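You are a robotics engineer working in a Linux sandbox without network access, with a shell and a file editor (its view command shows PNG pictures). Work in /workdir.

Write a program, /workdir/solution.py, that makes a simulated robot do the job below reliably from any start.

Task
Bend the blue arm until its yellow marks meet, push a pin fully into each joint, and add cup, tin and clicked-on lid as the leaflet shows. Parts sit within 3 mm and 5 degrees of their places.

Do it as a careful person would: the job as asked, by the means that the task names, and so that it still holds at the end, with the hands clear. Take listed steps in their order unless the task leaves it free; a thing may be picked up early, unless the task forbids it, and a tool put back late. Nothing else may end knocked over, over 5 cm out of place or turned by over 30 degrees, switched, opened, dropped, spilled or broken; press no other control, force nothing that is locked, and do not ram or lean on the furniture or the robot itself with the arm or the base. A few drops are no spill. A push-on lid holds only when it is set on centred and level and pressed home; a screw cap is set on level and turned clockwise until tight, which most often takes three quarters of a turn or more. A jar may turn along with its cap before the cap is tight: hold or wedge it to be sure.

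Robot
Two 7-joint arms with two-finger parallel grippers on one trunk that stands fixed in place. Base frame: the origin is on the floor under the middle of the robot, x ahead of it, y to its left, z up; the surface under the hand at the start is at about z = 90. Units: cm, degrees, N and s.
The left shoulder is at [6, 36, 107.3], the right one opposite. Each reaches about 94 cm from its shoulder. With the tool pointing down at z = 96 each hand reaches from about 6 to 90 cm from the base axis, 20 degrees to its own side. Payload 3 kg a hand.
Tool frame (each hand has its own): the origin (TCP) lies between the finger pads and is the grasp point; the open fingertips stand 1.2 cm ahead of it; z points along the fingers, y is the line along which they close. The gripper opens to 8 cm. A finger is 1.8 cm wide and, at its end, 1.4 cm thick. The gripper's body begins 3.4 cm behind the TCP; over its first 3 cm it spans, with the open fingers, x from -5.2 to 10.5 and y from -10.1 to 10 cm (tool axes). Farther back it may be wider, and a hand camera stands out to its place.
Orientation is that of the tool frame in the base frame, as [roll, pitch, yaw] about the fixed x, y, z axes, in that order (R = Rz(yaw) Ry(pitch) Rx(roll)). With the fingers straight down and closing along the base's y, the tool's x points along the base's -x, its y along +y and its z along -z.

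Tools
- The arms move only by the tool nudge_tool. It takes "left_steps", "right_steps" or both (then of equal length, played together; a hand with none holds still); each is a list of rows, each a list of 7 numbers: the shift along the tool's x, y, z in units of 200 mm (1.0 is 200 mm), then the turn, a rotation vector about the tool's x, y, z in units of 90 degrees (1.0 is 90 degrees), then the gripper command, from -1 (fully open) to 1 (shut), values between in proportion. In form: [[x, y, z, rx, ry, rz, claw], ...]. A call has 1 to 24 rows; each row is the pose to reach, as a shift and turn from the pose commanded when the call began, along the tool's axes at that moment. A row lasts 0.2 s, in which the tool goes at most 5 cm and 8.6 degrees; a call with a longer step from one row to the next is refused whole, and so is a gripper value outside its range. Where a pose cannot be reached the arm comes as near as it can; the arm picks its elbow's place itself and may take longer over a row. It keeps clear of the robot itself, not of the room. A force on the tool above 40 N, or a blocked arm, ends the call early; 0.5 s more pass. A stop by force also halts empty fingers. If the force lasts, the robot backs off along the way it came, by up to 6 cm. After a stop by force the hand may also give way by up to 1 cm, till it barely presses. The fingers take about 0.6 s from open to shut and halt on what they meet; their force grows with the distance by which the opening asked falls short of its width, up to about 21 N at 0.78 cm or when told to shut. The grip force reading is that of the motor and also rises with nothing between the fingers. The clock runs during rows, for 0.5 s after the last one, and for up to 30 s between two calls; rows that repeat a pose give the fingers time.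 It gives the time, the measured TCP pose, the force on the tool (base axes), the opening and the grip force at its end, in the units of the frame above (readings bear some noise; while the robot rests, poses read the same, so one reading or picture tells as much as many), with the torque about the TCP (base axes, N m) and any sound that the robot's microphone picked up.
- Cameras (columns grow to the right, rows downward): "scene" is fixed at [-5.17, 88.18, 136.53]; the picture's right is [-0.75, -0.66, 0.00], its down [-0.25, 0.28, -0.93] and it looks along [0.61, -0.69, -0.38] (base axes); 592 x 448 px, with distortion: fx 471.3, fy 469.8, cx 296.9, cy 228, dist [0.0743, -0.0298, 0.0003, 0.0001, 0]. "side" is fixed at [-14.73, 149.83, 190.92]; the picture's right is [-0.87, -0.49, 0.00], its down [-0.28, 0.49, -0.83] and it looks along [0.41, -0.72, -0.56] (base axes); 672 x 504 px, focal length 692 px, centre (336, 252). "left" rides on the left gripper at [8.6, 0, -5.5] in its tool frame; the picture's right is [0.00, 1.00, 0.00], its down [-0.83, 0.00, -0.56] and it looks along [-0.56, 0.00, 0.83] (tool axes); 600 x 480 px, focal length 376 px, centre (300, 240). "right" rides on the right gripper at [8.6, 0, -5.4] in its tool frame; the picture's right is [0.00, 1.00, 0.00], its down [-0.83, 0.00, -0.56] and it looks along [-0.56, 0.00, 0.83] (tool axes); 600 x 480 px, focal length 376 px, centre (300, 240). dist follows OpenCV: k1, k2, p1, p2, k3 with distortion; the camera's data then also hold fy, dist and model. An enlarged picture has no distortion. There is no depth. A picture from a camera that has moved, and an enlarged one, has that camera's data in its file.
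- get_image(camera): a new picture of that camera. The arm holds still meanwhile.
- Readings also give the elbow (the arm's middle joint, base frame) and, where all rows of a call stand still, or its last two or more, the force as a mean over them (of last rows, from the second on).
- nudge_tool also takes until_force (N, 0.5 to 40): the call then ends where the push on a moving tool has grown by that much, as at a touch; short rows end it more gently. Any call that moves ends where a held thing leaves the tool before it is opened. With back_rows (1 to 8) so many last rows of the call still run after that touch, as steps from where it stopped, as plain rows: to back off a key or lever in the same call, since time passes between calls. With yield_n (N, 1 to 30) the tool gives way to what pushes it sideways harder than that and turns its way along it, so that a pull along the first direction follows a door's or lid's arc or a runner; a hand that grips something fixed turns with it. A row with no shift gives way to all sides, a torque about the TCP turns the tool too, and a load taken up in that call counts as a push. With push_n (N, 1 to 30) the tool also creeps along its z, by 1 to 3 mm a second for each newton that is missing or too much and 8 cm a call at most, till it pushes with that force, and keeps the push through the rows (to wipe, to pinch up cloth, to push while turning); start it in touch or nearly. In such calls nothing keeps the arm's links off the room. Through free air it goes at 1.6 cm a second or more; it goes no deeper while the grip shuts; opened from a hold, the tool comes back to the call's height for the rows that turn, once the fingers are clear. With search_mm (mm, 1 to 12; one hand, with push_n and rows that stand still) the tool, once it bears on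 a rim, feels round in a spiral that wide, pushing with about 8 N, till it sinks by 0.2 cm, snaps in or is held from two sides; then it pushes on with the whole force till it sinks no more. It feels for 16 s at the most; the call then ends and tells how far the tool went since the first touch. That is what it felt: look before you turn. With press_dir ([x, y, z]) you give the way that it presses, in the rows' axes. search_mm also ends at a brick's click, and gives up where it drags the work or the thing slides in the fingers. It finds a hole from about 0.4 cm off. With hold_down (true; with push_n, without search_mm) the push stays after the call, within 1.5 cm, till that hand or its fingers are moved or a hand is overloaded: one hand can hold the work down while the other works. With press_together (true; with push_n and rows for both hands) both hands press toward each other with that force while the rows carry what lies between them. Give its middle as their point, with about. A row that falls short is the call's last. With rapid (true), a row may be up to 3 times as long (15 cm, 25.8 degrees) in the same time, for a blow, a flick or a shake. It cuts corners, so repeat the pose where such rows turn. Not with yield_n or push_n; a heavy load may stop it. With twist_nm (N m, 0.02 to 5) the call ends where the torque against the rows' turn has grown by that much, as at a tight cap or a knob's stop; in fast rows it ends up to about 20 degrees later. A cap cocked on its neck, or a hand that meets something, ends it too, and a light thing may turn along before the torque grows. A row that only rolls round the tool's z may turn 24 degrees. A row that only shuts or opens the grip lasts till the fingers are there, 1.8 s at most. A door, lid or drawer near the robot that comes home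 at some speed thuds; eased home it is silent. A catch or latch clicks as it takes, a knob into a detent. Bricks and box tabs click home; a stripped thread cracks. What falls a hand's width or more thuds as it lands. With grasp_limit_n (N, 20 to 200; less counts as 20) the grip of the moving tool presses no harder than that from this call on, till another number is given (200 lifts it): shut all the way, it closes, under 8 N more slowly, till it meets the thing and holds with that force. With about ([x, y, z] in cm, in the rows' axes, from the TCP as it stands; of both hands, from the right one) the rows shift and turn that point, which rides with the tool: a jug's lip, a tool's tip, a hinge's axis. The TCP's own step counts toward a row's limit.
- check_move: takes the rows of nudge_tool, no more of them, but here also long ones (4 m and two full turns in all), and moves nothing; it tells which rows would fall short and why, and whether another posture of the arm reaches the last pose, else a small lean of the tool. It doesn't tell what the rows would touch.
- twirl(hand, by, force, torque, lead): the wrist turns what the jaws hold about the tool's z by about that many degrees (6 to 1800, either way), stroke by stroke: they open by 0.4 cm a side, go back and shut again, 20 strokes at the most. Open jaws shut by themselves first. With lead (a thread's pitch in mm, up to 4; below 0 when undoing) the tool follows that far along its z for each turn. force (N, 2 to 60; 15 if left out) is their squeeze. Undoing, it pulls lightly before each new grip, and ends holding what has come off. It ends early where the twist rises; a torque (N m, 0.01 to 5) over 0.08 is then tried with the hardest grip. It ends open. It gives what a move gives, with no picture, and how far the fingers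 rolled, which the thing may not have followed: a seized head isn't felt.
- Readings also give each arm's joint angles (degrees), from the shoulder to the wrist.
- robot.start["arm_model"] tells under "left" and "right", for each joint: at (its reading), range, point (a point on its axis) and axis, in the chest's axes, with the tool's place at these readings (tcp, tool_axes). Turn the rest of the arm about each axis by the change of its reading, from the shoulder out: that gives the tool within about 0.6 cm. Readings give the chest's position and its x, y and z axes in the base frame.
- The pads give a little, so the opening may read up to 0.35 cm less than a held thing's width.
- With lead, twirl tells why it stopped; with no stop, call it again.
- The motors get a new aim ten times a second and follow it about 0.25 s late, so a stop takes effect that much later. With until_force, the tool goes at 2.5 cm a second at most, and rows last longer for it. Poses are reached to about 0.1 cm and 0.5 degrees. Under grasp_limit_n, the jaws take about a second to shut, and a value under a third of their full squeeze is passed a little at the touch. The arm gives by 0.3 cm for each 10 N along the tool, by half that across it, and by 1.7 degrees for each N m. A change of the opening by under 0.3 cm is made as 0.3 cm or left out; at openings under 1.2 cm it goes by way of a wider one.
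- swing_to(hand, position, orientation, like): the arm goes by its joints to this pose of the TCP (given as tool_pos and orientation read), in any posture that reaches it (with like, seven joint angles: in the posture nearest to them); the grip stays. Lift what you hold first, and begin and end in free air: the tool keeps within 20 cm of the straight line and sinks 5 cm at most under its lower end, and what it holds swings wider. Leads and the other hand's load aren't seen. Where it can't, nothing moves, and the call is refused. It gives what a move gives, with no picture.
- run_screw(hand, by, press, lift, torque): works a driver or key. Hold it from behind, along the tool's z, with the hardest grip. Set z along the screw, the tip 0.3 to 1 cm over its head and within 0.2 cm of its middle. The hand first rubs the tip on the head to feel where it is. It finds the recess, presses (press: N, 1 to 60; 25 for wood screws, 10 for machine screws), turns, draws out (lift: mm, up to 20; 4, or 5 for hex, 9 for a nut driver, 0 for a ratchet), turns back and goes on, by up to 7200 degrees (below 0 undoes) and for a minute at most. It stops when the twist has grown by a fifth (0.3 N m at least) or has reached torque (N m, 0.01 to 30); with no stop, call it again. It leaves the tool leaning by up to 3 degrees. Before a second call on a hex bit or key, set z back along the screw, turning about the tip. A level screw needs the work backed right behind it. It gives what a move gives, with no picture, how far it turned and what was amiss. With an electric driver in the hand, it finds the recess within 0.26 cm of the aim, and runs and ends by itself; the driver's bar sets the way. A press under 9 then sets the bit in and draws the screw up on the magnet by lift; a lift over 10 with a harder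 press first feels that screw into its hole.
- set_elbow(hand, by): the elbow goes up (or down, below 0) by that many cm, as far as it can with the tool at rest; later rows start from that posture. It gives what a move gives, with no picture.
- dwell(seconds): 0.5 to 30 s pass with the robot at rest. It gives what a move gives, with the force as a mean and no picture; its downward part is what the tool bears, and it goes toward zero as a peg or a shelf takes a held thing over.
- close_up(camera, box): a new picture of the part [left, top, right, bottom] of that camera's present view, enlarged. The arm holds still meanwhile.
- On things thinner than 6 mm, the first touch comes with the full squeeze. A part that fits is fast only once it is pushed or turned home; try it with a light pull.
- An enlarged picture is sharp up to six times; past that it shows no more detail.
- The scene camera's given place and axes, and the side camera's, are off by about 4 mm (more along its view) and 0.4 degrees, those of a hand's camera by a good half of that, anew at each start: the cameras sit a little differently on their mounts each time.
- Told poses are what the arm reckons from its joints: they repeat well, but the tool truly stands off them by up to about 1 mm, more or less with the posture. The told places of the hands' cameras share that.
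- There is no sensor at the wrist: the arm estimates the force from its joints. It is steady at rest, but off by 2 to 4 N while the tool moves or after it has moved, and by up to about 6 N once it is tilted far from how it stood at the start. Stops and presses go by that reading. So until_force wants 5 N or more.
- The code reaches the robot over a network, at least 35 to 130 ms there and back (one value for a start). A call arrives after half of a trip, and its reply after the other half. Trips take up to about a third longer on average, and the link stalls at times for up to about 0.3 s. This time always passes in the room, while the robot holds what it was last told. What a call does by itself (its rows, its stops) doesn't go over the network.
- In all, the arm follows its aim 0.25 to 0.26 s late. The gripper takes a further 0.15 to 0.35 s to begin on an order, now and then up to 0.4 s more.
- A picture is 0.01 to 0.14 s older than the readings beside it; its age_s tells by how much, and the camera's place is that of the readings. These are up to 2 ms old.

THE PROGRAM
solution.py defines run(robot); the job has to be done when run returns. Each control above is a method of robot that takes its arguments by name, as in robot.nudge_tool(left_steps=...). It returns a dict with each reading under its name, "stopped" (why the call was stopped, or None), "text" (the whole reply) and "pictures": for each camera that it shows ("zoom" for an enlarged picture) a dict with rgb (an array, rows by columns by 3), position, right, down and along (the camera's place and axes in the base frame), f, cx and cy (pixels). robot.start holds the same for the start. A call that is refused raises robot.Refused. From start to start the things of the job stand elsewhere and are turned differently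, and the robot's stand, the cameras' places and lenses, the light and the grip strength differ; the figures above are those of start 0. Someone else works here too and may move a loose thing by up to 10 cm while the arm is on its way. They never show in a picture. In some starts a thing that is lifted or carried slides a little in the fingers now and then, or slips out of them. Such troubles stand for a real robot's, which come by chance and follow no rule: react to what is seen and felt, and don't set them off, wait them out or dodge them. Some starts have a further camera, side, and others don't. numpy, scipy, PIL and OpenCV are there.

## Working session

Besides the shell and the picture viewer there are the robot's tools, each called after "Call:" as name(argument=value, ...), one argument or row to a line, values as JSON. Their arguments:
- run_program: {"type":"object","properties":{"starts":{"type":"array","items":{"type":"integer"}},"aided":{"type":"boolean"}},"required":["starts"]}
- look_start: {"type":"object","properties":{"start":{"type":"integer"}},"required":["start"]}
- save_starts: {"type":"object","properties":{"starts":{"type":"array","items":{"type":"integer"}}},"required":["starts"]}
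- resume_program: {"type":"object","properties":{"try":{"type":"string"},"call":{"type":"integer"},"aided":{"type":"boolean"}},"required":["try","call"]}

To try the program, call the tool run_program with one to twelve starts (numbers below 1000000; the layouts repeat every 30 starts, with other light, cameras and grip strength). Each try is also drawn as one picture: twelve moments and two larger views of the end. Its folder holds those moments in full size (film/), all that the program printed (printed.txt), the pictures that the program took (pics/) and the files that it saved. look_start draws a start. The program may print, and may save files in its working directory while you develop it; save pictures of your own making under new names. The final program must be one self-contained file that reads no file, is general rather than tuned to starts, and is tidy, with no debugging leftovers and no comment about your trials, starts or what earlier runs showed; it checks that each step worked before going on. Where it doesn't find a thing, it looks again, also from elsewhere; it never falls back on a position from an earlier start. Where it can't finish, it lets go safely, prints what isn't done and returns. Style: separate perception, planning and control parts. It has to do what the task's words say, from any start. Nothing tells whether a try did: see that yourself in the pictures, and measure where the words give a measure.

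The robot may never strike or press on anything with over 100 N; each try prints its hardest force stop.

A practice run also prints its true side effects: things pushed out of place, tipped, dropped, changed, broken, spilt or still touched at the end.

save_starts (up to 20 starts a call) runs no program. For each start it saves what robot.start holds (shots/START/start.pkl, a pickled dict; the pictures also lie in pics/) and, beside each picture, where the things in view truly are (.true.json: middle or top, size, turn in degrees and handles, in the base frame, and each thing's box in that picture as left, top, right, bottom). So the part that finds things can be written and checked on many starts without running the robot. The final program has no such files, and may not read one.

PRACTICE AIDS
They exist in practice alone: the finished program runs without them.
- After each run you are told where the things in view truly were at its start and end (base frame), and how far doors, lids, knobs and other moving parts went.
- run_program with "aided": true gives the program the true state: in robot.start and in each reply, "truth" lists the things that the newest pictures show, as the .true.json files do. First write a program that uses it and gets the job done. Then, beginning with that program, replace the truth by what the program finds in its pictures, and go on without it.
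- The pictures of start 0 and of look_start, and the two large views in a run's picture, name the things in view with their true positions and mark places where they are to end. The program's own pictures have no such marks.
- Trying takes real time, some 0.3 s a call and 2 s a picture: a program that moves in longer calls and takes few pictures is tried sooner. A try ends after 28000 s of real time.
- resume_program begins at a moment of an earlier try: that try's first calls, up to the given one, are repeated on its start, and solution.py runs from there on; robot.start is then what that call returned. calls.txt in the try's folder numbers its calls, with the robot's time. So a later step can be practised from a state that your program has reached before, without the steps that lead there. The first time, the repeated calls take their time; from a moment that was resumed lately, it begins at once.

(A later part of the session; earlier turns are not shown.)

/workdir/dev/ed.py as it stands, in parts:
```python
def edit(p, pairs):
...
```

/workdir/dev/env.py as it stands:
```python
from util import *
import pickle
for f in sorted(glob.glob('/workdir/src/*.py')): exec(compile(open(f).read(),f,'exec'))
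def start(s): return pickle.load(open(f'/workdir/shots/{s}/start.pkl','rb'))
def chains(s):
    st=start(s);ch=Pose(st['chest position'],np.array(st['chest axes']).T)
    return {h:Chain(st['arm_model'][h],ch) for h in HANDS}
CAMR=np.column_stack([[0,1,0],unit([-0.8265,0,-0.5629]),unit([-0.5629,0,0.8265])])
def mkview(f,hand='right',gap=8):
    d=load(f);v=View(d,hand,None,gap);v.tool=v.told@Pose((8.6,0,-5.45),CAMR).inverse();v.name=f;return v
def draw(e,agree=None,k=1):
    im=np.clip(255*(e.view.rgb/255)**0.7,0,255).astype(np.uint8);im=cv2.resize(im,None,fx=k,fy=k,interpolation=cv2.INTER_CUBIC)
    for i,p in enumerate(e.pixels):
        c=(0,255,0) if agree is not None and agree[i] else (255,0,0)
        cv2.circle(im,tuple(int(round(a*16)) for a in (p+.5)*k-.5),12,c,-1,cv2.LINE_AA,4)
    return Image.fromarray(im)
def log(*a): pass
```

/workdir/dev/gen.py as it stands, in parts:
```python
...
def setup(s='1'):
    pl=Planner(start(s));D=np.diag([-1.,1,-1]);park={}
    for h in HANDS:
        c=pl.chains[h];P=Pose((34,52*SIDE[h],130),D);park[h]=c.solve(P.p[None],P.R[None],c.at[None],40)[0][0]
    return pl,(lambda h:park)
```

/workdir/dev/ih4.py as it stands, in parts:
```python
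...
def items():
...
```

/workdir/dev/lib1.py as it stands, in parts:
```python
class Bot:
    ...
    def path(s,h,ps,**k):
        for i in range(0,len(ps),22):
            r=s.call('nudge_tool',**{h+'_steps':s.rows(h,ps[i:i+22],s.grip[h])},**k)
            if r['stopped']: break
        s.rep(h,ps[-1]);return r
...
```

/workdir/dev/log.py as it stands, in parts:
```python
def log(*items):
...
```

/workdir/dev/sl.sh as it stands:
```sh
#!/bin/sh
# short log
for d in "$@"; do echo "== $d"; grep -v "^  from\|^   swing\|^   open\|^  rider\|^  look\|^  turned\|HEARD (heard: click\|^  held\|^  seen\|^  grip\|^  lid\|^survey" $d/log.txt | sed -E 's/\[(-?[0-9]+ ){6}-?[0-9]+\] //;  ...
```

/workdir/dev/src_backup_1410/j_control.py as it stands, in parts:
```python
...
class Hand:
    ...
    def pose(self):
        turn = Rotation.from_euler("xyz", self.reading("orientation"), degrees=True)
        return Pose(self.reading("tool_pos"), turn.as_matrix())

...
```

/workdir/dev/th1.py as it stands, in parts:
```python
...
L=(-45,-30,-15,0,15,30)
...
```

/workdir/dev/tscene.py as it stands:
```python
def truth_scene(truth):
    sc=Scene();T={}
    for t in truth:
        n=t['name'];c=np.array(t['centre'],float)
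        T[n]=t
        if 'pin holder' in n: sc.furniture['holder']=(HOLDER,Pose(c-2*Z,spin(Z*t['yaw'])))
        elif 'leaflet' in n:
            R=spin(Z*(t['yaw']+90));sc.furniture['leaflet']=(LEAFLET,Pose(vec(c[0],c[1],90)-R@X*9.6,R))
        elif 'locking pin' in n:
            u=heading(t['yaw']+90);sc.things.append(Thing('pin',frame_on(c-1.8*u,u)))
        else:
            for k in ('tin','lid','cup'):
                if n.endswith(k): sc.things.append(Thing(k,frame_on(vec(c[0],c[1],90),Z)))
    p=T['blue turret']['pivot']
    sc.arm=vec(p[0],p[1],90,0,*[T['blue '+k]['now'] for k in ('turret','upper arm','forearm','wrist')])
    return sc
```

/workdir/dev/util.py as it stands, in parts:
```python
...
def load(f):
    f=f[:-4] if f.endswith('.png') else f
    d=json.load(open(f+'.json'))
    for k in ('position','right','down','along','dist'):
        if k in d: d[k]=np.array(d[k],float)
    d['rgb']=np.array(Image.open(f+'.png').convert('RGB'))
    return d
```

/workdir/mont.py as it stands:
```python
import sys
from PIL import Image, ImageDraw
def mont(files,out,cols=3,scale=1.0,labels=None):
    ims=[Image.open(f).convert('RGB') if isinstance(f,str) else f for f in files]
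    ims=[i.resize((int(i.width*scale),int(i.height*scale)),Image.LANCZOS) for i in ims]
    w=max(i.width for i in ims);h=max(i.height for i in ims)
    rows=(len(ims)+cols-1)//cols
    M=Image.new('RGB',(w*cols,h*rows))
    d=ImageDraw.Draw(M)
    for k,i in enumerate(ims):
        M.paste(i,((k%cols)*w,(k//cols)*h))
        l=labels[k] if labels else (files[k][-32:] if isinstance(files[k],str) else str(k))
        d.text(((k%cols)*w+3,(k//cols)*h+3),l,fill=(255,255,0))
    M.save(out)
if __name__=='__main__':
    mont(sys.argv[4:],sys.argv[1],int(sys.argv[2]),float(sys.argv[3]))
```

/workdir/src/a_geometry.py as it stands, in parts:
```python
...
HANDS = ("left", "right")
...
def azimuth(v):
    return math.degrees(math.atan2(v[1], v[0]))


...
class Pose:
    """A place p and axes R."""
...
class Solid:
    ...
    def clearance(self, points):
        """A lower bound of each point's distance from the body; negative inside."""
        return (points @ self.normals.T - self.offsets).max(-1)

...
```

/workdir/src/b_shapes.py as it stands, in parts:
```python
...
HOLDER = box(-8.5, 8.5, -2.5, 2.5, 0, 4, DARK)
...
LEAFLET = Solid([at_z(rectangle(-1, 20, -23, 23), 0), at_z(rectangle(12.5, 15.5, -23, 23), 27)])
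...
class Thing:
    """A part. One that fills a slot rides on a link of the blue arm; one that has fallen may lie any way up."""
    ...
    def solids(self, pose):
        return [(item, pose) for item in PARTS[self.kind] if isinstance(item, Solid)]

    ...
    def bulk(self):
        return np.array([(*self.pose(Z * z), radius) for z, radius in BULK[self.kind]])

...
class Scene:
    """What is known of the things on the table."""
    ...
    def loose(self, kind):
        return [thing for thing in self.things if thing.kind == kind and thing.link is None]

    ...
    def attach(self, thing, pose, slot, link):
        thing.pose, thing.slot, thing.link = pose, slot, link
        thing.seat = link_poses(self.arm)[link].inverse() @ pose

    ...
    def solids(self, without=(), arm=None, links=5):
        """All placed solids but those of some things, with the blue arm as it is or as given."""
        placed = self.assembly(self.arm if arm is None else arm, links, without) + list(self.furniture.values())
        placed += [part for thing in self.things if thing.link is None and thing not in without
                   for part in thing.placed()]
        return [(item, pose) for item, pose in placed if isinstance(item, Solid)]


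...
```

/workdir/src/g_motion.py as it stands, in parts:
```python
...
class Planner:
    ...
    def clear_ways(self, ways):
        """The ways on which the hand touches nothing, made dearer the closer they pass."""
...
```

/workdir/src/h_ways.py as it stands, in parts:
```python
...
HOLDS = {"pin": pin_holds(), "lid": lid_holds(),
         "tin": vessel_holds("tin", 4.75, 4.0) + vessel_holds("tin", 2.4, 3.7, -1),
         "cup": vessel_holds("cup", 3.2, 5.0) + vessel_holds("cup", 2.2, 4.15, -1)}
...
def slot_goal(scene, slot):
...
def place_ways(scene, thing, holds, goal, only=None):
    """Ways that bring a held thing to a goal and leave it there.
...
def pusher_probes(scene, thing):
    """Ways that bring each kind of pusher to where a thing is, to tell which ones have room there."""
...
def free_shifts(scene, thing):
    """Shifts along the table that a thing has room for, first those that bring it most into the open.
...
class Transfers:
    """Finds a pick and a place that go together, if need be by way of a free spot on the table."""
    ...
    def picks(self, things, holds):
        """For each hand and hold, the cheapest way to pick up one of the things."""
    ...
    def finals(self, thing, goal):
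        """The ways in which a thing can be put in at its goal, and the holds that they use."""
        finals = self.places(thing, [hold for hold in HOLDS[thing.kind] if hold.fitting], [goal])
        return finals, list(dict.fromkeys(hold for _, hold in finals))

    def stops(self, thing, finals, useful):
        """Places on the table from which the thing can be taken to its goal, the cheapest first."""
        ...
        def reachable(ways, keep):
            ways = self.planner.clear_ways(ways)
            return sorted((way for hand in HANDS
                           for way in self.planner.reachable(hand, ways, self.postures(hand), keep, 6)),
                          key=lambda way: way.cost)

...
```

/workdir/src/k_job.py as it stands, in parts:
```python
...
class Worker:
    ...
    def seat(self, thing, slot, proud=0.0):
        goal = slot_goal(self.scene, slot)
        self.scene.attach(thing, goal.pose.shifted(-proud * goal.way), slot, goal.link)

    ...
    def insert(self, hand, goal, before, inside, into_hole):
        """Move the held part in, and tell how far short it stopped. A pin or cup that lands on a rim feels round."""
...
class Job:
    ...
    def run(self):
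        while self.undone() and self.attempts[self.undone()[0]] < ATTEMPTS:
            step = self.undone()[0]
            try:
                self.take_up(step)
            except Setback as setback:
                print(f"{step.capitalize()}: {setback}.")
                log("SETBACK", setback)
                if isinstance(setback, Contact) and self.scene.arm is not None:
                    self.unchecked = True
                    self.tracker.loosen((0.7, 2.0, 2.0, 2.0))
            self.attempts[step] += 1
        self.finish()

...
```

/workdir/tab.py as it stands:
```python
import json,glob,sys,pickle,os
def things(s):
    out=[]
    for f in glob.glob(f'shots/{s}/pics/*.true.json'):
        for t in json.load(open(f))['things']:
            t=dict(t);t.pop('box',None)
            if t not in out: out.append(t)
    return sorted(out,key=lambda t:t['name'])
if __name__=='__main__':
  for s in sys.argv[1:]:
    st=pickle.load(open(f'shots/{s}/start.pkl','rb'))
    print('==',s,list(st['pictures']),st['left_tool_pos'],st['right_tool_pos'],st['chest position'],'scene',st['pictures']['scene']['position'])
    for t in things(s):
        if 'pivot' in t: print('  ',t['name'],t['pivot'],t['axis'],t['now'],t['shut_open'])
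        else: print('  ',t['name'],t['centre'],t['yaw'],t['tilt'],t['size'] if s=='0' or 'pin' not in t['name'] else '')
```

Call:
save_starts(
  starts=[19,23,18,20,21,22],
)

```text
shots/19: start.pkl, pics/000_scene.true.json, pics/000_right.true.json, pics/000_left.true.json, pics/000_side.true.json
shots/23: start.pkl, pics/000_scene.true.json, pics/000_right.true.json, pics/000_left.true.json, pics/000_side.true.json
shots/18: start.pkl, pics/000_scene.true.json, pics/000_right.true.json, pics/000_left.true.json, pics/000_side.true.json
shots/20: start.pkl, pics/000_scene.true.json, pics/000_right.true.json, pics/000_left.true.json, pics/000_side.true.json
shots/21: start.pkl, pics/000_scene.true.json, pics/000_right.true.json, pics/000_left.true.json, pics/000_side.true.json
shots/22: start.pkl, pics/000_scene.true.json, pics/000_right.true.json, pics/000_left.true.json, pics/000_side.true.json
```

```bash
cd /workdir; cat dev/gen.py dev/th.py; cat src/f_kinematics.py; nproc; cat >> dev/log.py <<'E'


def dump(job, name):
    import pickle
    sc = job.scene
    pickle.dump(dict(arm=sc.arm, things=[(t.kind, t.pose.p, t.pose.R, t.slot, t.link, t.sure, t.fallen) for t in sc.things], furniture={k: (p.p, p.R) for k, (_, p) in sc.furniture.items()},
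                     joints={n: h.joints for n, h in job.mover.hands.items()}), open(name, "wb"))
E
cd dev; python3 - <<'E'
from ed import edit
edit('k_job.py',[('''                log("SETBACK", setback)
''','''                log("SETBACK", setback)
                dump(self, f"scene{sum(self.attempts.values())}.pkl")  # dev
''')])
E
cd ..; sh build.sh
```

```text
from env import *
import time
os.chdir('/workdir')
def layout(rng,pins=4,vessels=True):
    sc=Scene();b=vec(rng.choice([58.5,63.5]),rng.choice([-1.5,3.5,8.5,13.5,18.5,23.5]),90)
    sc.arm=vec(*b,0,30,30,-60,45)
    sc.furniture['holder']=(HOLDER,Pose(b+vec(-3.5,22.5,0),spin(Z*90)))
    R=spin(Z*rng.uniform(-9,14));c=b+vec(rng.uniform(19,31),rng.uniform(15,30),0)
    sc.furniture['leaflet']=(LEAFLET,Pose(c-R@X*9.6,R))
    for k in ('tin','lid','cup') if vessels else ():
        while True:
            p=b+vec(rng.uniform(-25,10),rng.uniform(-58,-28),0)
            if p[1]>-59 and all(np.linalg.norm(p-t.pose.p)>8 for t in sc.things): break
        sc.things.append(Thing(k,frame_on(p,Z)))
    for i in range(pins): sc.things.append(rpin(rng,sc))
    return sc
def rpin(rng,sc,xr=(-26,12),yr=(-24,42)):
    while True:
        u=heading(rng.uniform(0,360));c=sc.arm[:3]+vec(rng.uniform(*xr),rng.uniform(*yr),0.8)
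        t=Thing('pin',frame_on(c-1.8*u,u))
        if clearance(t.bulk(),sc.solids())>0 and all(np.linalg.norm(c-o.middle)>5 for o in sc.things): return t
def setup(s='1'):
    pl=Planner(start(s));D=np.diag([-1.,1,-1]);park={}
    for h in HANDS:
        c=pl.chains[h];P=Pose((34,52*SIDE[h],130),D);park[h]=c.solve(P.p[None],P.R[None],c.at[None],40)[0][0]
    return pl,(lambda h:park)
from gen import *
pl,post=setup()
def case(seed):
    rng=np.random.default_rng(seed)
    sc=layout(rng,0,False);sc.arm[4:]=0;t=rpin(rng,sc);sc.things.append(t);return sc,t
SEEDS=[int(x) for x in open('/workdir/dev/hard.txt')]


# --------------------------------------------------------------------------
# Planning: the robot's kinematics
# --------------------------------------------------------------------------


class Chain:
    """One of the robot's arms, from the model that the robot tells at the start."""

    def __init__(self, model, chest):
        self.at = np.array(model["at"], float)
        self.low, self.high = np.array(model["range"], float).T
        self.points = chest(model["point"])
        self.axes = unit(np.array(model["axis"], float) @ chest.R.T)
        tool_axes = Rotation.from_matrix(np.array(model["tool_axes"], float).T).as_matrix()
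        self.home = chest @ Pose(model["tcp"], tool_axes)
        self.cross = np.array([np.cross(np.eye(3), a) for a in self.axes])
        self.square = self.cross @ self.cross

    def frames(self, q):
        """For joint angles of shape (n, 7): how each link has turned and shifted from the model's."""
        angle = np.radians(q - self.at)[..., None, None]
        turns = np.eye(3) + np.sin(angle) * self.cross + (1 - np.cos(angle)) * self.square
        shifts = self.points - np.einsum("njab,jb->nja", turns, self.points)
        for j in range(1, 7):
            shifts[:, j] = shifts[:, j - 1] + np.einsum("nab,nb->na", turns[:, j - 1], shifts[:, j])
            turns[:, j] = turns[:, j - 1] @ turns[:, j]
        return turns, shifts

    def tool(self, q):
        turns, shifts = self.frames(np.atleast_2d(q))
        return Pose(shifts[0, 6], turns[0, 6]) @ self.home

    def room(self, q):
        """Degrees to the nearest joint limit."""
        return np.minimum(q - self.low, self.high - q).min(-1)

    def wrist_bend(self, q):
        """Degrees by which the tool's axis stands off the forearm's; near zero the wrist has to spin to follow."""
        turns = self.frames(q)[0]
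        cosine = ((turns[:, 4] @ self.axes[4]) * (turns[:, 6] @ self.axes[6])).sum(1)
        return np.degrees(np.arccos(np.abs(cosine).clip(0, 1)))

    def solve(self, places, turns, seeds, steps=40):
        """Joint angles for a batch of tool poses, kept off the limits, and which were reached."""
        q = np.array(seeds, float)
        for step in range(steps + 1):
            R, p = self.frames(q)
            tip = p[:, 6] + R[:, 6] @ self.home.p
            twist = Rotation.from_matrix(turns @ (R[:, 6] @ self.home.R).transpose(0, 2, 1)).as_rotvec()
            error = np.hstack([places - tip, 30 * twist])
            if step == steps:
                return q, np.linalg.norm(error, axis=1) < 0.15
            ways = np.einsum("njab,jb->nja", R, self.axes)
            arms = tip[:, None] - p - np.einsum("njab,jb->nja", R, self.points)
            J = np.concatenate([np.cross(ways, arms), 30 * ways], 2)
            inverse = J @ np.linalg.inv(J.transpose(0, 2, 1) @ J + 2.0 * np.eye(6))
            away = np.exp((self.low - q) / 15) - np.exp((q - self.high) / 15)
            away *= 0.4 * (step < steps - 8)
            change = away + np.einsum("njk,nk->nj", inverse, error - np.einsum("njk,nj->nk", J, away))
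            change = np.degrees(change)
            change *= np.minimum(1, 25 / np.maximum(np.abs(change).max(1, keepdims=True), 1e-9))
            q = np.clip(q + change, self.low + 1, self.high - 1)
2
```

Call:
run_program(
  starts=[19,23],
  aided=true,
)

```text
start 19: the program ran to its end; ended at 497 s after 261 calls; force stops 0; side effects: none; picture: runs/058_start19/film.png
truly, at the start (base frame, cm): red locking pin middle [65.4, 28.9, 90.8], turned -118.0 degrees; red locking pin middle [43.6, 38.4, 90.8], turned 172.0 degrees; red locking pin middle [52.2, 38.5, 90.8], turned -180.0 degrees; red locking pin middle [49.5, 28.0, 90.8], turned 123.0 degrees; small shaker tin middle [63.0, -41.6, 93.5], turned -159.0 degrees; small orange cup middle [46.5, -19.5, 92.6], turned 61.0 degrees; small shaker lid middle [58.9, -21.9, 91.7], turned 33.0 degrees; blue upper arm middle [65.6, 7.4, 105.8], turned to 30.0 degrees (shut -30.0, open 45.0); blue wrist middle [75.9, -10.6, 105.1], turned to 45.0 degrees (shut -45.0, open 75.0); blue forearm middle [74.1, -2.6, 108.7], turned to -60.0 degrees (shut -90.0, open 15.0); blue turret middle [64.0, 13.8, 96.9], turned to 30.0 degrees (shut -45.0, open 60.0); pin holder middle [60.0, 36.0, 92.0], turned -90.0 degrees; leaflet middle [89.3, 38.5, 103.3], turned -75.0 degrees
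truly, at the end (base frame, cm): red locking pin middle [65.4, 28.9, 90.8], turned -118.0 degrees; red locking pin middle [60.6, 18.2, 94.1], turned 48.0 degrees; red locking pin middle [62.3, 8.3, 118.2], turned -91.0 degrees; red locking pin middle [62.2, 13.8, 102.4], turned -91.0 degrees; small shaker tin middle [63.0, -41.6, 93.5], turned -159.0 degrees; small orange cup middle [46.5, -19.5, 92.6], turned 61.0 degrees; small shaker lid middle [58.9, -21.9, 91.7], turned 33.0 degrees
truly, parts that move: blue upper arm turns from -30 (shut) to 45 (open) degrees: 30 at the start, -0.5 to 30.1 on the way, -0.1 at the end; blue wrist turns from -45 (shut) to 75 (open) degrees: 45 at the start, 0.3 to 45.1 on the way, 0.3 at the end; blue forearm turns from -90 (shut) to 15 (open) degrees: -60 at the start, -60 to 0.3 on the way, 0.3 at the end; blue turret turns from -45 (shut) to 60 (open) degrees: 30 at the start, 0.4 to 30.6 on the way, 1 at the end
Wrist pin: there is no way to bring the pin to its place.
Wrist pin: there is no way to bring the pin to its place.
Wrist pin: there is no way to bring the pin to its place.
Wrist pin: there is no way to bring the pin to its place.
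Wrist pin: there is no way to bring the pin to its place.
Wrist pin: there is no way to bring the pin to its place.
Wrist pin: there is no way to bring the pin to its place.
Wrist pin: there is no way to bring the pin to its place.
Wrist pin: there is no way to bring the pin to its place.
Wrist pin: there is no way to bring the pin to its place.
Wrist pin: there is no way to bring the pin to its place.
Wrist pin: there is no way to bring the pin to its place.
Wrist pin: there is no way to bring the pin to its place.
Wrist pin: there is no way to bring the pin to its place.
Wrist pin: there is no way to bring the pin to its place.
Wrist pin: there is no way to bring the pin to its place.
Wrist pin: there is no way to bring the pin to its place.
Wrist pin: there is no way to bring the pin to its place.
Wrist pin: there is no way to bring the pin to its place.
Wrist pin: there is no way to bring the pin to its place.
Not done: wrist pin, tin, lid, cup.

start 23: the program ran to its end; ended at 808 s after 330 calls; force stops 0; side effects: none; picture: runs/058_start23/film.png
truly, at the start (base frame, cm): red locking pin middle [79.8, -28.6, 90.8], turned -127.0 degrees; red locking pin middle [68.6, -7.0, 90.8], turned -145.0 degrees; red locking pin middle [47.0, -8.7, 90.8], turned -126.0 degrees; red locking pin middle [46.1, -31.6, 90.8], turned -128.0 degrees; small shaker tin middle [68.5, -54.5, 93.5], turned -25.0 degrees; small orange cup middle [52.4, -71.2, 92.6], turned 129.0 degrees; small shaker lid middle [57.0, -63.0, 91.7], turned 77.0 degrees; pin holder middle [60.0, -4.0, 92.0], turned -90.0 degrees; blue upper arm middle [65.6, -32.6, 105.8], turned to 30.0 degrees (shut -30.0, open 45.0); blue forearm middle [74.1, -42.6, 108.7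], turned to -60.0 degrees (shut -90.0, open 15.0); blue turret middle [64.0, -26.2, 96.9], turned to 30.0 degrees (shut -45.0, open 60.0); blue wrist middle [75.9, -50.6, 105.1], turned to 45.0 degrees (shut -45.0, open 75.0)
truly, at the end (base frame, cm): red locking pin middle [83.8, -41.0, 90.8], turned -172.0 degrees; red locking pin middle [62.2, -26.2, 102.4], turned -91.0 degrees; red locking pin middle [60.5, -21.8, 94.1], turned 32.0 degrees; red locking pin middle [62.3, -31.7, 118.2], turned -89.0 degrees; small shaker tin middle [68.5, -54.5, 93.5], turned -25.0 degrees; small orange cup middle [52.4, -71.2, 92.6], turned 129.0 degrees; small shaker lid middle [57.0, -63.0, 91.7], turned 77.0 degrees; blue wrist middle [62.5, -41.8, 104.9], turned to 0.4 degrees (shut -45.0, open 75.0); blue forearm middle [64.8, -36.4, 111.0], turned to 0.1 degrees (shut -90.0, open 15.0); blue upper arm middle [62.3, -29.4, 108.3], turned to 0.1 degrees (shut -30.0, open 45.0)
truly, parts that move: blue upper arm turns from -30 (shut) to 45 (open) degrees: 30 at the start, -0.1 to 30.1 on the way, 0.1 at the end; blue forearm turns from -90 (shut) to 15 (open) degrees: -60 at the start, -60 to 0.2 on the way, 0.1 at the end; blue turret turns from -45 (shut) to 60 (open) degrees: 30 at the start, -0.3 to 30.5 on the way, 1 at the end; blue wrist turns from -45 (shut) to 75 (open) degrees: 45 at the start, 0.4 to 45.1 on the way, 0.4 at the end
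Wrist pin: the way is no longer free.
Wrist pin: the way is no longer free.
Wrist pin: there is no way to bring the pin to its place.
Wrist pin: there is no way to bring the pin to its place.
Wrist pin: there is no way to bring the pin to its place.
Wrist pin: there is no way to bring the pin to its place.
Wrist pin: the way is no longer free.
Wrist pin: the way is no longer free.
Wrist pin: there is no way to bring the pin to its place.
Wrist pin: the way is no longer free.
Wrist pin: there is no way to bring the pin to its place.
Wrist pin: there is no way to bring the pin to its place.
Wrist pin: there is no way to bring the pin to its place.
Wrist pin: there is no way to bring the pin to its place.
Wrist pin: there is no way to bring the pin to its place.
Not done: wrist pin, tin, lid, cup.
```

```bash
cd /workdir; ls runs/058_start19 runs/058_start23 | head -60; head -30 runs/058_start19/log.txt | grep survey; grep survey runs/058_start23/log.txt; sh dev/sl.sh runs/058_start23 | cut -c1-900; tail -5 runs/058_start19/log.txt
cat > dev/ld.py <<'E'
from gen import *
def load_scene(f):
    d=pickle.load(open(f,'rb'));sc=Scene();sc.arm=d['arm']
    for k,p,R,slot,link,sure,fallen in d['things']:
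        t=Thing(k,Pose(p,R));t.sure,t.fallen=sure,fallen;sc.things.append(t)
        if link is not None: sc.attach(t,t.pose,slot,link)
    for k,(p,R) in d['furniture'].items(): sc.furniture[k]=({'holder':HOLDER,'leaflet':LEAFLET}[k],Pose(p,R))
    return sc
E
```

```text
runs/058_start19:
calls.txt
film
film.png
log.txt
pics
printed.txt
scene10.pkl
scene11.pkl
scene12.pkl
scene13.pkl
scene14.pkl
scene15.pkl
scene16.pkl
scene17.pkl
scene18.pkl
scene19.pkl
scene20.pkl
scene21.pkl
scene22.pkl
scene23.pkl
scene24.pkl
scene25.pkl
scene26.pkl
scene27.pkl
scene8.pkl
scene9.pkl
solution.py

runs/058_start23:
calls.txt
film
film.png
log.txt
pics
printed.txt
scene11.pkl
scene12.pkl
scene13.pkl
scene14.pkl
scene15.pkl
scene16.pkl
scene17.pkl
scene19.pkl
scene20.pkl
scene22.pkl
scene23.pkl
scene24.pkl
scene25.pkl
scene26.pkl
scene27.pkl
solution.py
survey [63.62 13.44 90.02 -0.03 29.99 29.94 -60.01 45.15] [-0.06 0.14 0.68 -0.13 0.08 0.22 -0.07 0.07 -0.30 0.10 -0.04 0.09] ((cup [46.51 -19.58 90.00]) (pin [51.09 28.97 90.80]) (pin [63.87 29.72 90.80]) (pin [43.86 40.10 90.80]) (pin [52.27 40.24 90.80]) (tin [63.13 -41.90 90.00]) (lid [59.01 -21.99 90.00])) ((holder [60.00 36.00 90.00] 90.00) (leaflet [79.40 39.05 90.00] 17.00))
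survey [63.65 -26.67 89.96 -0.13 30.14 30.05 -60.34 46.20] [-0.12 0.11 -0.29 -0.04 0.11 0.07 -0.21 -0.12 0.17 -0.05 -0.06 -0.11] ((pin [45.63 -7.74 90.80]) (pin [44.81 -30.59 90.80]) (pin [67.73 -5.74 90.80]) (pin [78.55 -27.60 90.80]) (tin [68.70 -54.78 90.00]) (lid [57.01 -63.15 90.00])) ((holder [53.00 -74.50 90.00] 81.00) (leaflet [81.49 3.24 90.00] 3.00))
== runs/058_start23
bend 0 right bend 1 right bend 2 right bend 3 right
pick pin [45.64 -7.65 90.80] right 0.77 [-0.97 -0.00 0.26] 1.60 (0 0) place pin 2.13 (240 1 1.00) [60.66 -21.80 95.86] in - 0.05 [3.20 -0.90 -0.40] [60.59 -21.83 95.93] pressed True 0.07
pick pin [67.72 -5.57 90.80] right 1.00 [-0.97 -0.00 0.26] 1.60 (0 0) place pin 1.95 (300 0 1.00) [60.55 -26.17 102.33] in - -0.01 [1.00 -3.50 2.70] [60.51 -26.21 102.41] pressed True 0.24
pick pin [44.68 -30.54 90.80] right 0.81 [-1.00 -0.00 -0.00] 1.60 (0 0) place pin 1.36 (345 0 1.00) [60.55 -31.61 118.23] in - -0.05 [-0.60 -1.50 0.60] [60.52 -31.66 118.26] pressed True 0.05
shove pin [78.55 -27.50 90.80] right 3.55 [5.53 -4.29 0.00] 8.00 [0.11 -0.47 -0.88] shoved - [6.01 -4.68 -0.04] [-1.90 0.10 3.70]
shove pin [82.48 -32.57 90.80] right 4.55 [1.27 -3.79 0.00] 0.00 [0.09 -0.33 -0.94] shoved - [1.47 -4.36 0.14] [-0.80 -0.20 3.30]
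shove pin [83.34 -35.09 90.80] right 4.73 [1.29 -3.79 0.00] 0.00 [-0.00 -0.50 -0.87] shoved - [1.50 -4.33 0.06] [-2.00 -2.50 2.20]
pick pin [83.67 -38.31 90.80] right 3.56 [-0.71 -0.00 -0.71] 0.60 (0 0) SETBACK the way is no longer free
pick pin [83.57 -38.27 90.80] right 3.05 [-0.71 -0.00 -0.71] 1.60 (0 1) SETBACK the way is no longer free SETBACK there is no way to bring the pin to its place SETBACK there is no way to bring the pin to its place SETBACK there is no way to bring the pin to its place SETBACK there is no way to bring the pin to its place
pick pin [83.58 -38.35 90.80] right 3.79 [-0.71 -0.00 -0.71] 0.60 (0 0) SETBACK the way is no longer free
shove pin [83.58 -38.35 90.80] right 5.22 [-0.61 -3.95 0.00] 0.00 [-0.00 -0.50 -0.87] shoved - [-0.69 -4.53 0.06] [0.30 -0.30 2.30]
pick pin [83.46 -41.87 90.80] right 2.33 [-0.87 -0.00 -0.50] 0.60 (0 0) SETBACK the way is no longer free SETBACK there is no way to bring the pin to its place
shove pin [83.56 -41.87 90.80] right 3.26 [1.02 3.87 0.00] 0.00 [0.00 0.50 -0.87] shoved - [1.21 4.43 -0.02] [0.90 -1.80 1.10]
pick pin [83.60 -39.15 90.80] right 4.85 [-0.87 -0.00 -0.50] 0.60 (0 0) SETBACK the way is no longer free SETBACK there is no way to bring the pin to its place SETBACK there is no way to bring the pin to its place SETBACK there is no way to bring the pin to its place SETBACK there is no way to bring the pin to its place SETBACK there is no way to bring the pin to its place
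  from left [57.41 33.91 125.80] [2 18 -1 76 7 107 -2] 0.52
  look True [63.55 13.56 90.01 0.14 0.95 -0.15 0.29 0.21] 9 9 - - - 7 7 - 321 () (1.00 -0.10 0.30 0.30)
SETBACK there is no way to bring the pin to its place
   swing left [2 18 -1 76 7 107 -2] [-2 -11 -8 98 -1 103 -10] [-4 -11 -6 98 -1 103 -10] off 1.56 495.30 
   swing left [-4 -11 -6 98 -1 103 -10] [-6 -41 -14 120 -9 99 -18] [-7 -40 -14 120 -9 99 -19] off 0.72 496.90 
```

```bash
cd /workdir/dev; cat > x1.py <<'E'
from ld import *
np.set_printoptions(precision=2,suppress=True)
for s,f in (('19','runs/058_start19/scene8.pkl'),('23','runs/058_start23/scene13.pkl')):
    pl,post=setup(s);sc=load_scene(f);tr=Transfers(pl,sc,post)
    print(sc.arm,[(t.kind,t.pose.p,t.slot,t.sure) for t in sc.things],{k:(p.p,azimuth(p.R[:,0])) for k,(_,p) in sc.furniture.items()})
    t=sc.loose('pin')[0];goal=slot_goal(sc,'wrist pin')
    t0=time.time();finals,useful=tr.finals(t,goal);print('finals',[(h,hd.seat.z,w.cost,w.choice) for (h,hd),w in finals.items()],time.time()-t0)
    print('clear',[(hd.seat.z,len(pl.clear_ways(place_ways(sc,t,[hd],goal)))) for hd in HOLDS['pin'] if hd.fitting])
    p=tr.picks([t],HOLDS['pin']);print('picks',[(h,hd.seat.z,hd.width,round(w.cost,1)) for (h,hd),w in p.items()])
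    if finals: print('stops',[(g.pose.p,g.cost) for g in tr.stops(t,finals,useful)])
E
python3 x1.py
```

```text
[63.54 13.57 90.03  0.15  0.9  -0.07  0.25  0.13] [('cup', array([ 46.49, -19.33,  90.  ]), None, True), ('pin', array([ 60.37,  13.85, 102.4 ]), 'shoulder pin', True), ('pin', array([63.73, 29.82, 90.8 ]), None, True), ('pin', array([60.54, 18.2 , 96.03]), 'turret pin', True), ('pin', array([ 60.5 ,   8.37, 118.29]), 'elbow pin', True), ('tin', array([ 63.07, -41.6 ,  90.  ]), None, True), ('lid', array([ 58.94, -21.75,  90.  ]), None, True)] {'holder': (array([60., 36., 90.]), 90.0), 'leaflet': (array([79.4 , 39.05, 90.  ]), 17.000000000000004)}
finals [('left', array([1., 0., 0.]), np.float64(4.729500794888041), (30, 1, 2.0)), ('left', array([-1., -0., -0.]), np.float64(4.505517928760422), (30, 0, 2.0)), ('left', array([-0.87, -0.  ,  0.5 ]), np.float64(1.7938943235663043), (30, 0, 1.0)), ('left', array([0.71, 0.  , 0.71]), np.float64(1.966906316003656), (0, 0, 1.5)), ('left', array([0.87, 0.  , 0.5 ]), np.float64(1.8303364100728412), (30, 0, 1.0)), ('left', array([-0.97, -0.  ,  0.26]), np.float64(2.1373395672660136), (15, 0, 1.5)), ('left', array([0.97, 0.  , 0.26]), np.float64(1.9916104434385198), (15, 0, 1.5)), ('right', array([1., 0., 0.]), np.float64(4.8589184154265075), (30, 1, 2.0)), ('right', array([0.87, 0.  , 0.5 ]), np.float64(1.9289453063961601), (15, 0, 1.0)), ('right', array([-1., -0., -0.]), np.float64(4.3705147807979525), (30, 0, 2.0)), ('right', array([0.71, 0.  , 0.71]), np.float64(1.9913671398034145), (0, 0, 1.5)), ('right', array([-0.87, -0.  ,  0.5 ]), np.float64(1.7820996730155203), (345, 0, 1.0)), ('right', array([-0.97, -0.  ,  0.26]), np.float64(2.095035606480981), (15, 0, 1.5)), ('right', array([0.97, 0.  , 0.26]), np.float64(2.1035464262284633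), (15, 0, 1.5))] 0.7388126850128174
clear [(array([0.71, 0.  , 0.71]), 69), (array([0.87, 0.  , 0.5 ]), 54), (array([0.97, 0.  , 0.26]), 18), (array([1., 0., 0.]), 1), (array([-1., -0., -0.]), 3), (array([-0.97, -0.  ,  0.26]), 30), (array([-0.87, -0.  ,  0.5 ]), 99)]
picks []
stops [(array([45.  , 28.77, 90.8 ]), np.float64(3.2774682967817093)), (array([43.73, 29.3 , 90.8 ]), np.float64(3.2924271431364986)), (array([46.27, 29.3 , 90.8 ]), np.float64(3.3716822871106786)), (array([43.2 , 30.57, 90.8 ]), np.float64(3.4055216010949407)), (array([42.  , 13.77, 90.8 ]), np.float64(3.425134207219484)), (array([46.8 , 30.57, 90.8 ]), np.float64(3.4354218977042765)), (array([40.73, 14.3 , 90.8 ]), np.float64(3.439720358264829)), (array([46.27, 31.84, 90.8 ]), np.float64(3.466125672716945))]
[ 63.54 -26.47  90.     0.04   0.97   0.05   0.2    0.54] [('pin', array([ 60.54, -21.84,  96.03]), 'turret pin', True), ('pin', array([ 60.48, -31.71, 118.26]), 'elbow pin', True), ('pin', array([ 60.35, -26.2 , 102.37]), 'shoulder pin', True), ('pin', array([ 83.7 , -38.34,  90.8 ]), None, True), ('tin', array([ 68.59, -54.42,  90.  ]), None, True), ('lid', array([ 57.02, -62.91,  90.  ]), None, True)] {'holder': (array([ 53. , -74.5,  90. ]), 81.0), 'leaflet': (array([81.49,  3.24, 90.  ]), 3.0000000000000004)}
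finals [('left', array([-0.87, -0.  ,  0.5 ]), np.float64(3.789394397024421), (315, 0, 2.0)), ('right', array([0.71, 0.  , 0.71]), np.float64(3.738649377824766), (0, 0, 1.5)), ('right', array([1., 0., 0.]), np.float64(4.8764918240464326), (30, 1, 2.0)), ('right', array([0.87, 0.  , 0.5 ]), np.float64(2.2194729288626105), (30, 0, 1.0)), ('right', array([-1., -0., -0.]), np.float64(4.212441073357306), (30, 0, 2.0)), ('right', array([-0.87, -0.  ,  0.5 ]), np.float64(1.968122108308921), (30, 0, 1.0)), ('right', array([-0.97, -0.  ,  0.26]), np.float64(1.970154157687859), (15, 0, 1.5)), ('right', array([0.97, 0.  , 0.26]), np.float64(2.176538142928282), (15, 0, 1.5))] 0.5038065910339355
clear [(array([0.71, 0.  , 0.71]), 72), (array([0.87, 0.  , 0.5 ]), 54), (array([0.97, 0.  , 0.26]), 18), (array([1., 0., 0.]), 1), (array([-1., -0., -0.]), 3), (array([-0.97, -0.  ,  0.26]), 30), (array([-0.87, -0.  ,  0.5 ]), 99)]
picks []
stops [(array([ 46.27, -13.27,  90.8 ]), np.float64(3.7383939948713256)), (array([ 45. , -13.8,  90.8]), np.float64(3.77833506213036)), (array([ 43.27, -40.27,  90.8 ]), np.float64(3.805815947888221)), (array([ 43.73, -10.73,  90.8 ]), np.float64(3.8128066779604888)), (array([ 46.8, -12. ,  90.8]), np.float64(3.845658342637727)), (array([ 45. , -10.2,  90.8]), np.float64(3.892052428244588)), (array([ 43.8, -39. ,  90.8]), np.float64(3.8970643899149966)), (array([ 43.73, -13.27,  90.8 ]), np.float64(3.908368706177036))]
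```

```bash
cd /workdir/dev; cat > x2.py <<'E'
from ld import *
np.set_printoptions(precision=2,suppress=True)
for s,f in (('19','runs/058_start19/scene8.pkl'),):
    pl,post=setup(s);sc=load_scene(f);tr=Transfers(pl,sc,post)
    t=sc.loose('pin')[0];print(t.pose.p,t.pose.z)
    w=pl.clear_ways(pusher_probes(sc,t));print('probes',len(w),[len(pl.reachable(h,w,post(h),300,6)) for h in HANDS])
    print('shifts',[s[:2] for s in free_shifts(sc,t)])
    print(clearance(t.bulk(),sc.solids([t])))
E
python3 x2.py; cat th1.py th4.py; wc -l hard.txt
```

```text
[63.73 29.82 90.8 ] [ 0.88 -0.47  0.  ]
probes 0 [0, 0]
shifts [array([5.14, 9.73]), array([3.27, 6.19]), array([1.87, 3.54]), array([ 3.54, -1.87]), array([5.02, 4.88]), array([7.89, 7.66]), array([6.28, 3.09]), array([2.87, 2.79]), array([ 6.19, -3.27]), array([ 3.94, -0.68]), array([3.96, 0.57]), array([3.59, 1.76]), array([ 6.9, -1.2]), array([10.84, -1.88]), array([ 1.88, 10.84]), array([6.93, 0.99]), array([1.2, 6.9]), array([ 2.79, -2.87]), array([0.68, 3.94]), array([9.87, 4.85]), array([10.89,  1.56]), array([ 9.73, -5.14]), array([ 1.76, -3.59]), array([ 0.57, -3.96]), array([ 4.88, -5.02])]
0.059910270011605316
from th import *
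def holds(leans,extra,skew=0,tilt=0,depth=0.57):
    out=[]
    for lean in leans:
        down, level = leaning(lean)
        line = fingertip(down) - depth * down + level * np.linspace(-2, 2, 161)[:, None]
        spot = line[finger_solids(0)[0].clearance(line + 0.5 * Y) < 0].mean(0)
        for sign in (1, -1):
            for axis, place, width, cost in ((sign * level, 0.0, 1.6, 0.0), (sign * level, 2.9, 0.6, 0.6),(sign * Y, 1.8, 5.4, 0.8)):
                for sk in {skew,-skew}:
                  for tl in {tilt,-tilt}:
                    R=spin(down*sk)@spin(level*tl)
                    h=Hold("pin", Pose(spot - place * R@axis, R@axes(axis, -down)), width,cost,False);h.opening=width+extra+abs(sk)*0.02;out.append(h)
    return out
L=(-45,-30,-15,0,15,30)
V={'lean':holds((-75,-60,45),1.8),'narrow':holds(L,1.0),'high':holds(L,1.8,depth=0.3),'skew':holds(L,1.2,25),'tilt':holds(L,1.0,0,8,0.2)}
tot=collections.Counter()
for s in SEEDS[int(sys.argv[1])::2]:
    sc,t=case(s);tr=Transfers(pl,sc,post);ok=[k for k,h in V.items() if tr.picks([t],h)]
    print(s,(t.pose(Z*1.8)-sc.arm[:3])[:2].round(0),round(azimuth(t.pose.z)),'%.1f'%clearance(t.bulk(),sc.solids([t])),' '.join(ok),flush=True);tot.update(ok);tot['any']+=bool(ok)
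print(tot)
from th import *
from tab import things
exec(open('/workdir/dev/tscene.py').read())
def real(s,xy):
    sc=truth_scene(things(s));sc.arm[4:]=0
    t=min(sc.loose('pin'),key=lambda t:np.linalg.norm(t.middle[:2]-xy));sc.things=[t];return sc,t
cases=[('r6',*real('6',(73.6,-0.4))),('r0',*real('0',(59.4,33.7)))]+[(s,*case(s)) for s in SEEDS]
cases=[c for c in cases if (c[2].middle-c[1].arm[:3])[1]>-7]
tot=collections.Counter()
for s,sc,t in cases[int(sys.argv[1])::2]:
    tr=Transfers(pl,sc,post);t0=time.time();txt=f"{s} {(t.pose(Z*1.8)-sc.arm[:3])[:2].round(0)} {round(azimuth(t.pose.z))}";ok=False
    for k in range(4):
        w=tr.shove(t)
        if not w: txt+=' none';break
        txt+=f' {w.hand[0]} {w.choice[:2].round(0)} {w.cost:.1f}';t.pose=t.pose.shifted(w.choice)
        if tr.picks([t],HOLDS['pin']): ok=True;break
    tot[ok]+=1
    print(txt,'OK' if ok else 'FAIL','%.0fs'%(time.time()-t0),flush=True)
print(tot)
86 hard.txt
```

```bash
cd /workdir; cat tab.py; cd dev; cat > x3.py <<'E'
from ld import *
sys.path.insert(0,'/workdir')
from tab import things
exec(open('/workdir/dev/tscene.py').read())
np.set_printoptions(precision=0,suppress=True,linewidth=200)
for s in list(range(120,138))+list(range(18,24)):
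    sc=truth_scene(things(str(s)));b=sc.arm[:3];L=sc.furniture.get('leaflet')
    ch=start(s)['chest position']
    print(s%30,b[:2].tolist(),'ch',ch[2],'pins',*[(t.pose(Z*1.8)-b)[:2] for t in sc.loose('pin')],'| v',*[(t.pose.p-b)[:2] for t in sc.things if t.kind!='pin'],'| L',((L[1].p-b)[:2],round(azimuth(L[1].R[:,0]))) if L else None)
E
python3 x3.py | sed 's/array//g'
```

```text
import json,glob,sys,pickle,os
def things(s):
    out=[]
    for f in glob.glob(f'shots/{s}/pics/*.true.json'):
        for t in json.load(open(f))['things']:
            t=dict(t);t.pop('box',None)
            if t not in out: out.append(t)
    return sorted(out,key=lambda t:t['name'])
if __name__=='__main__':
  for s in sys.argv[1:]:
    st=pickle.load(open(f'shots/{s}/start.pkl','rb'))
    print('==',s,list(st['pictures']),st['left_tool_pos'],st['right_tool_pos'],st['chest position'],'scene',st['pictures']['scene']['position'])
    for t in things(s):
        if 'pivot' in t: print('  ',t['name'],t['pivot'],t['axis'],t['now'],t['shut_open'])
        else: print('  ',t['name'],t['centre'],t['yaw'],t['tilt'],t['size'] if s=='0' or 'pin' not in t['name'] else '')
0 [58.5, 18.5] ch 107.29 pins [-11.  37.] [ 6. 26.] [ 1. 15.] [ -8. -23.] | v [-14. -50.] [ -3. -37.] [-12. -32.] | L (([12., 24.]), -8)
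1 [63.5, 8.5] ch 107.29 pins [-14.  26.] [ 3. 15.] [-18.  36.] [-6. 41.] | v [ -5. -53.] [ -1. -34.] [-13. -36.] | L (([15., 16.]), 7)
2 [63.5, 8.5] ch 107.31 pins [-22.   2.] [-16.   1.] [-10.  32.] [-16.  16.] | v [-15. -48.] [ -6. -32.] [-15. -30.] | L None
3 [63.5, 3.5] ch 107.3 pins [10. 25.] [-15.  15.] [-19.   6.] [-17. -21.] | v [ -7. -40.] [-15. -41.] [  6. -30.] | L (([18., 27.]), 2)
4 [63.5, 23.5] ch 107.29 pins [-10.  23.] [ 8. 14.] [-23.   5.] [11. 19.] | v [ -8. -38.] [  6. -50.] [  8. -32.] | L (([19., 24.]), 7)
5 [58.5, -1.5] ch 107.3 pins [13. 12.] [-6.  9.] [-16.  -3.] [12. 22.] | v [ -2. -39.] [  7. -37.] [  7. -28.] | L (([20., 15.]), 6)
6 [63.5, -1.5] ch 107.31 pins [-20.   2.] [-26.  18.] [10.  1.] [-17.  -9.] | v [-13. -32.] [  8. -35.] [  4. -48.] | L (([17., 21.]), 8)
7 [63.5, 3.5] ch 107.31 pins [-17.   3.] [-2. 13.] [-3. 37.] [-22.  28.] | v [  3. -44.] [  7. -35.] [ -3. -29.] | L (([10., 23.]), 9)
8 [58.5, 13.5] ch 107.3 pins [-1. 42.] [ 6. 22.] [-21.   5.] [-17.  -5.] | v [  1. -33.] [ -7. -41.] [  9. -39.] | L (([12., 29.]), 0)
9 [58.5, 18.5] ch 107.3 pins [ 3. 18.] [-14.  30.] [-20.   0.] [-14.  21.] | v [-12. -28.] [-12. -43.] [  8. -33.] | L (([11., 27.]), 1)
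10 [58.5, -1.5] ch 107.3 pins [-10.  20.] [ 4. 17.] [ 3. 37.] [-18.  12.] | v [ -3. -56.] [-25. -32.] [  5. -32.] | L (([17., 19.]), 14)
11 [58.5, 3.5] ch 107.29 pins [-23.  16.] [-12.  23.] [ 3. 30.] [-5. 37.] | v [ -2. -28.] [-20. -41.] [  4. -44.] | L None
12 [58.5, 13.5] ch 107.3 pins [-5. 30.] [-1. 22.] [-12.  -4.] [-2. 17.] | v [  6. -28.] [-15. -44.] [ -2. -31.] | L None
13 [58.5, 8.5] ch 107.3 pins [-9. 32.] [-30.  18.] [ 5. 16.] [ 0. 26.] | v [ -4. -44.] [  7. -31.] [ -7. -33.] | L (([17., 15.]), 17)
14 [58.5, 3.5] ch 107.31 pins [-18.   7.] [-17.   1.] [-10.  29.] [ 13. -11.] | v [-11. -34.] [-17. -42.] [ -8. -51.] | L (([20., 19.]), -3)
15 [58.5, 18.5] ch 107.31 pins [13.  6.] [-18.  16.] [-11.  18.] [-19.  -7.] | v [ -1. -43.] [-16. -36.] [ -2. -34.] | L (([19., 19.]), 3)
16 [63.5, 13.5] ch 107.28 pins [-17.  11.] [-6. 38.] [ 5. 15.] [-17.  19.] | v [  3. -34.] [ -2. -43.] [-13. -43.] | L None
17 [58.5, -1.5] ch 107.29 pins [-16.   9.] [ 8. 14.] [ 7. 20.] [-15.  -1.] | v [ -1. -31.] [-20. -31.] [  6. -49.] | L None
18 [58.5, -1.5] ch 107.3 pins [-9. 10.] [ 5. 14.] [ 6. 38.] [-15.  22.] | v [  8. -38.] [ -5. -35.] [-18. -33.] | L (([16., 14.]), 10)
19 [63.5, 13.5] ch 107.3 pins [ 2. 15.] [-20.  25.] [-11.  25.] [-14.  14.] | v [-17. -33.] [ -5. -35.] [ -0. -55.] | L (([17., 23.]), 15)
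20 [58.5, 3.5] ch 107.31 pins [ 4. 14.] [ 7. 26.] [-15.  11.] [-13.  17.] | v [-16. -29.] [ -4. -49.] [  4. -42.] | L (([18., 23.]), 13)
21 [58.5, 8.5] ch 107.31 pins [-19.  25.] [-21.   1.] [-27.   4.] [ 4. 25.] | v [  7. -35.] [-17. -35.] [ -3. -29.] | L (([13., 21.]), -4)
22 [63.5, 13.5] ch 107.31 pins [-17.  22.] [-22.  -6.] [ 3. 14.] [-17.  12.] | v [  9. -44.] [-17. -32.] [  0. -43.] | L (([20., 12.]), 19)
23 [63.5, -26.5] ch 107.29 pins [16. -2.] [ 5. 20.] [-16.  18.] [-17.  -5.] | v [-11. -45.] [ -6. -36.] [  5. -28.] | L None
```

```bash
cd /workdir/dev; cat sv16.py | head -30; ls ../runs/058_start23/pics | head -14; grep -B6 "no longer free" ../runs/058_start23/log.txt | cut -c1-160 | grep -v swing; cat util.py
```

```text
from env import *
import os
np.set_printoptions(linewidth=200,suppress=True,precision=2)
def sc(views):
    disc = standing_out(hull(views, blueness, TABLE + BASE_TOP - 0.5), circle(7.4), 0)
    plate = hull(views, darkness, TABLE + PLATE_TOP / 2)
    S={turn: 2 * disc + standing_out(plate, rectangle(*PLATE), turn) for turn in range(-180, 180, 3)}
    score, place, yaw = best_cell(S)
    M=np.max(list(S.values()),0);far=np.linalg.norm(table_cells(TABLE)-place,axis=2)>6
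    return '%.2f next %.2f'%(score,M[far].max())
def holder(views,others):
    dark = hull(views, darkness, TABLE + 3, others)
    S={turn: standing_out(dark, HOLDER.corners[:4, :2], turn) for turn in range(0, 180, 3)}
    score, place, turn = best_cell(S)
    M=np.max(list(S.values()),0);far=np.linalg.norm(table_cells(TABLE)-place,axis=2)>10
    return 'holder %.2f next %.2f'%(score,M[far].max())
for d in sorted(glob.glob('/workdir/runs/03[3-6]_*'))+sorted(glob.glob('/workdir/runs/02[89]_*')):
    fs=[f for f in sorted(os.listdir(d+'/pics')) if f.endswith(('left.png','right.png')) and not f.startswith('000')][:6]
    if len(fs)<6 or int(fs[0][:3])>15: continue
    views=[mkview(d+'/pics/'+f,f[4:-4]) for f in fs]
    tr=Tracker();ok=tr.survey(views)
    print(d[-12:],sc(views),ok,'%.2f'%tr.last.parts[1][:5].min(),holder(views,tr.scene.assembly(tr.scene.arm)),list(tr.scene.furniture),''.join(t.kind[0] for t in tr.scene.things),flush=True)
000_left.json
000_left.png
000_right.json
000_right.png
000_scene.json
000_scene.png
000_side.json
000_side.png
008_right.json
008_right.png
010_right.json
010_right.png
013_right.json
013_right.png
pick pin [83.67 -38.31 90.80] right [-35 61 44 52 8 79 86] 3.56 [-0.71 -0.00 -0.71] 0.60 (0 0)
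  look True [63.52 -26.40 90.08 0.04 0.95 0.04 0.20 0.55] 8 - - - - - - - 72 () (1.00 0.10 0.10 0.40)
  seen True [83.57 -38.27 90.80] [-0.00 -1.00 0.00]
   open True inf
SETBACK the way is no longer free
pick pin [83.57 -38.27 90.80] right [-25 74 44 23 3 96 83] 3.05 [-0.71 -0.00 -0.71] 1.60 (0 1)
  look True [63.47 -26.45 90.10 0.04 0.96 0.05 0.20 0.55] 9 - - - - - - - 74 () (1.00 0.10 0.10 0.40)
  seen True [83.58 -38.30 90.80] [0.11 -0.99 0.00]
   open True inf
SETBACK the way is no longer free
--
pick pin [83.58 -38.35 90.80] right [-9 53 -10 53 53 87 72] 3.79 [-0.71 -0.00 -0.71] 0.60 (0 0)
  look True [63.46 -26.44 90.08 0.04 1.01 0.03 0.22 0.51] 8 - - - - - - - 68 () (1.00 0.10 0.10 0.40)
  seen True [83.58 -38.31 90.80] [0.00 -1.00 0.00]
   open True inf
SETBACK the way is no longer free
--
  look True [63.50 -26.41 90.03 0.04 1.02 0.02 0.25 0.60] 9 - - - 9 - - - 128 () (1.00 0.10 0.10 0.40)
pick pin [83.46 -41.87 90.80] right [-18 56 10 44 22 85 80] 2.33 [-0.87 -0.00 -0.50] 0.60 (0 0)
  look True [63.48 -26.46 90.12 0.03 1.02 0.02 0.25 0.59] 9 - - - - - - - 47 () (1.00 0.10 0.10 0.40)
  seen True [83.51 -41.88 90.80] [0.01 -1.00 0.00]
   open True inf
SETBACK the way is no longer free
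--
pick pin [83.60 -39.15 90.80] right [148 -70 -118 38 -26 90 91] 4.85 [-0.87 -0.00 -0.50] 0.60 (0 0)
  look True [63.49 -26.42 90.10 0.03 1.04 0.05 0.26 0.55] 9 - - - - - - - 59 () (1.00 0.10 0.10 0.40)
  seen True [83.55 -39.10 90.80] [0.14 -0.99 0.00]
   open True inf
SETBACK the way is no longer free
import json,numpy as np,cv2,glob,os,sys
from PIL import Image
sys.path.insert(0,'/workdir')
from mont import mont
def load(f):
    f=f[:-4] if f.endswith('.png') else f
    d=json.load(open(f+'.json'))
    for k in ('position','right','down','along','dist'):
        if k in d: d[k]=np.array(d[k],float)
    d['rgb']=np.array(Image.open(f+'.png').convert('RGB'))
    return d
```

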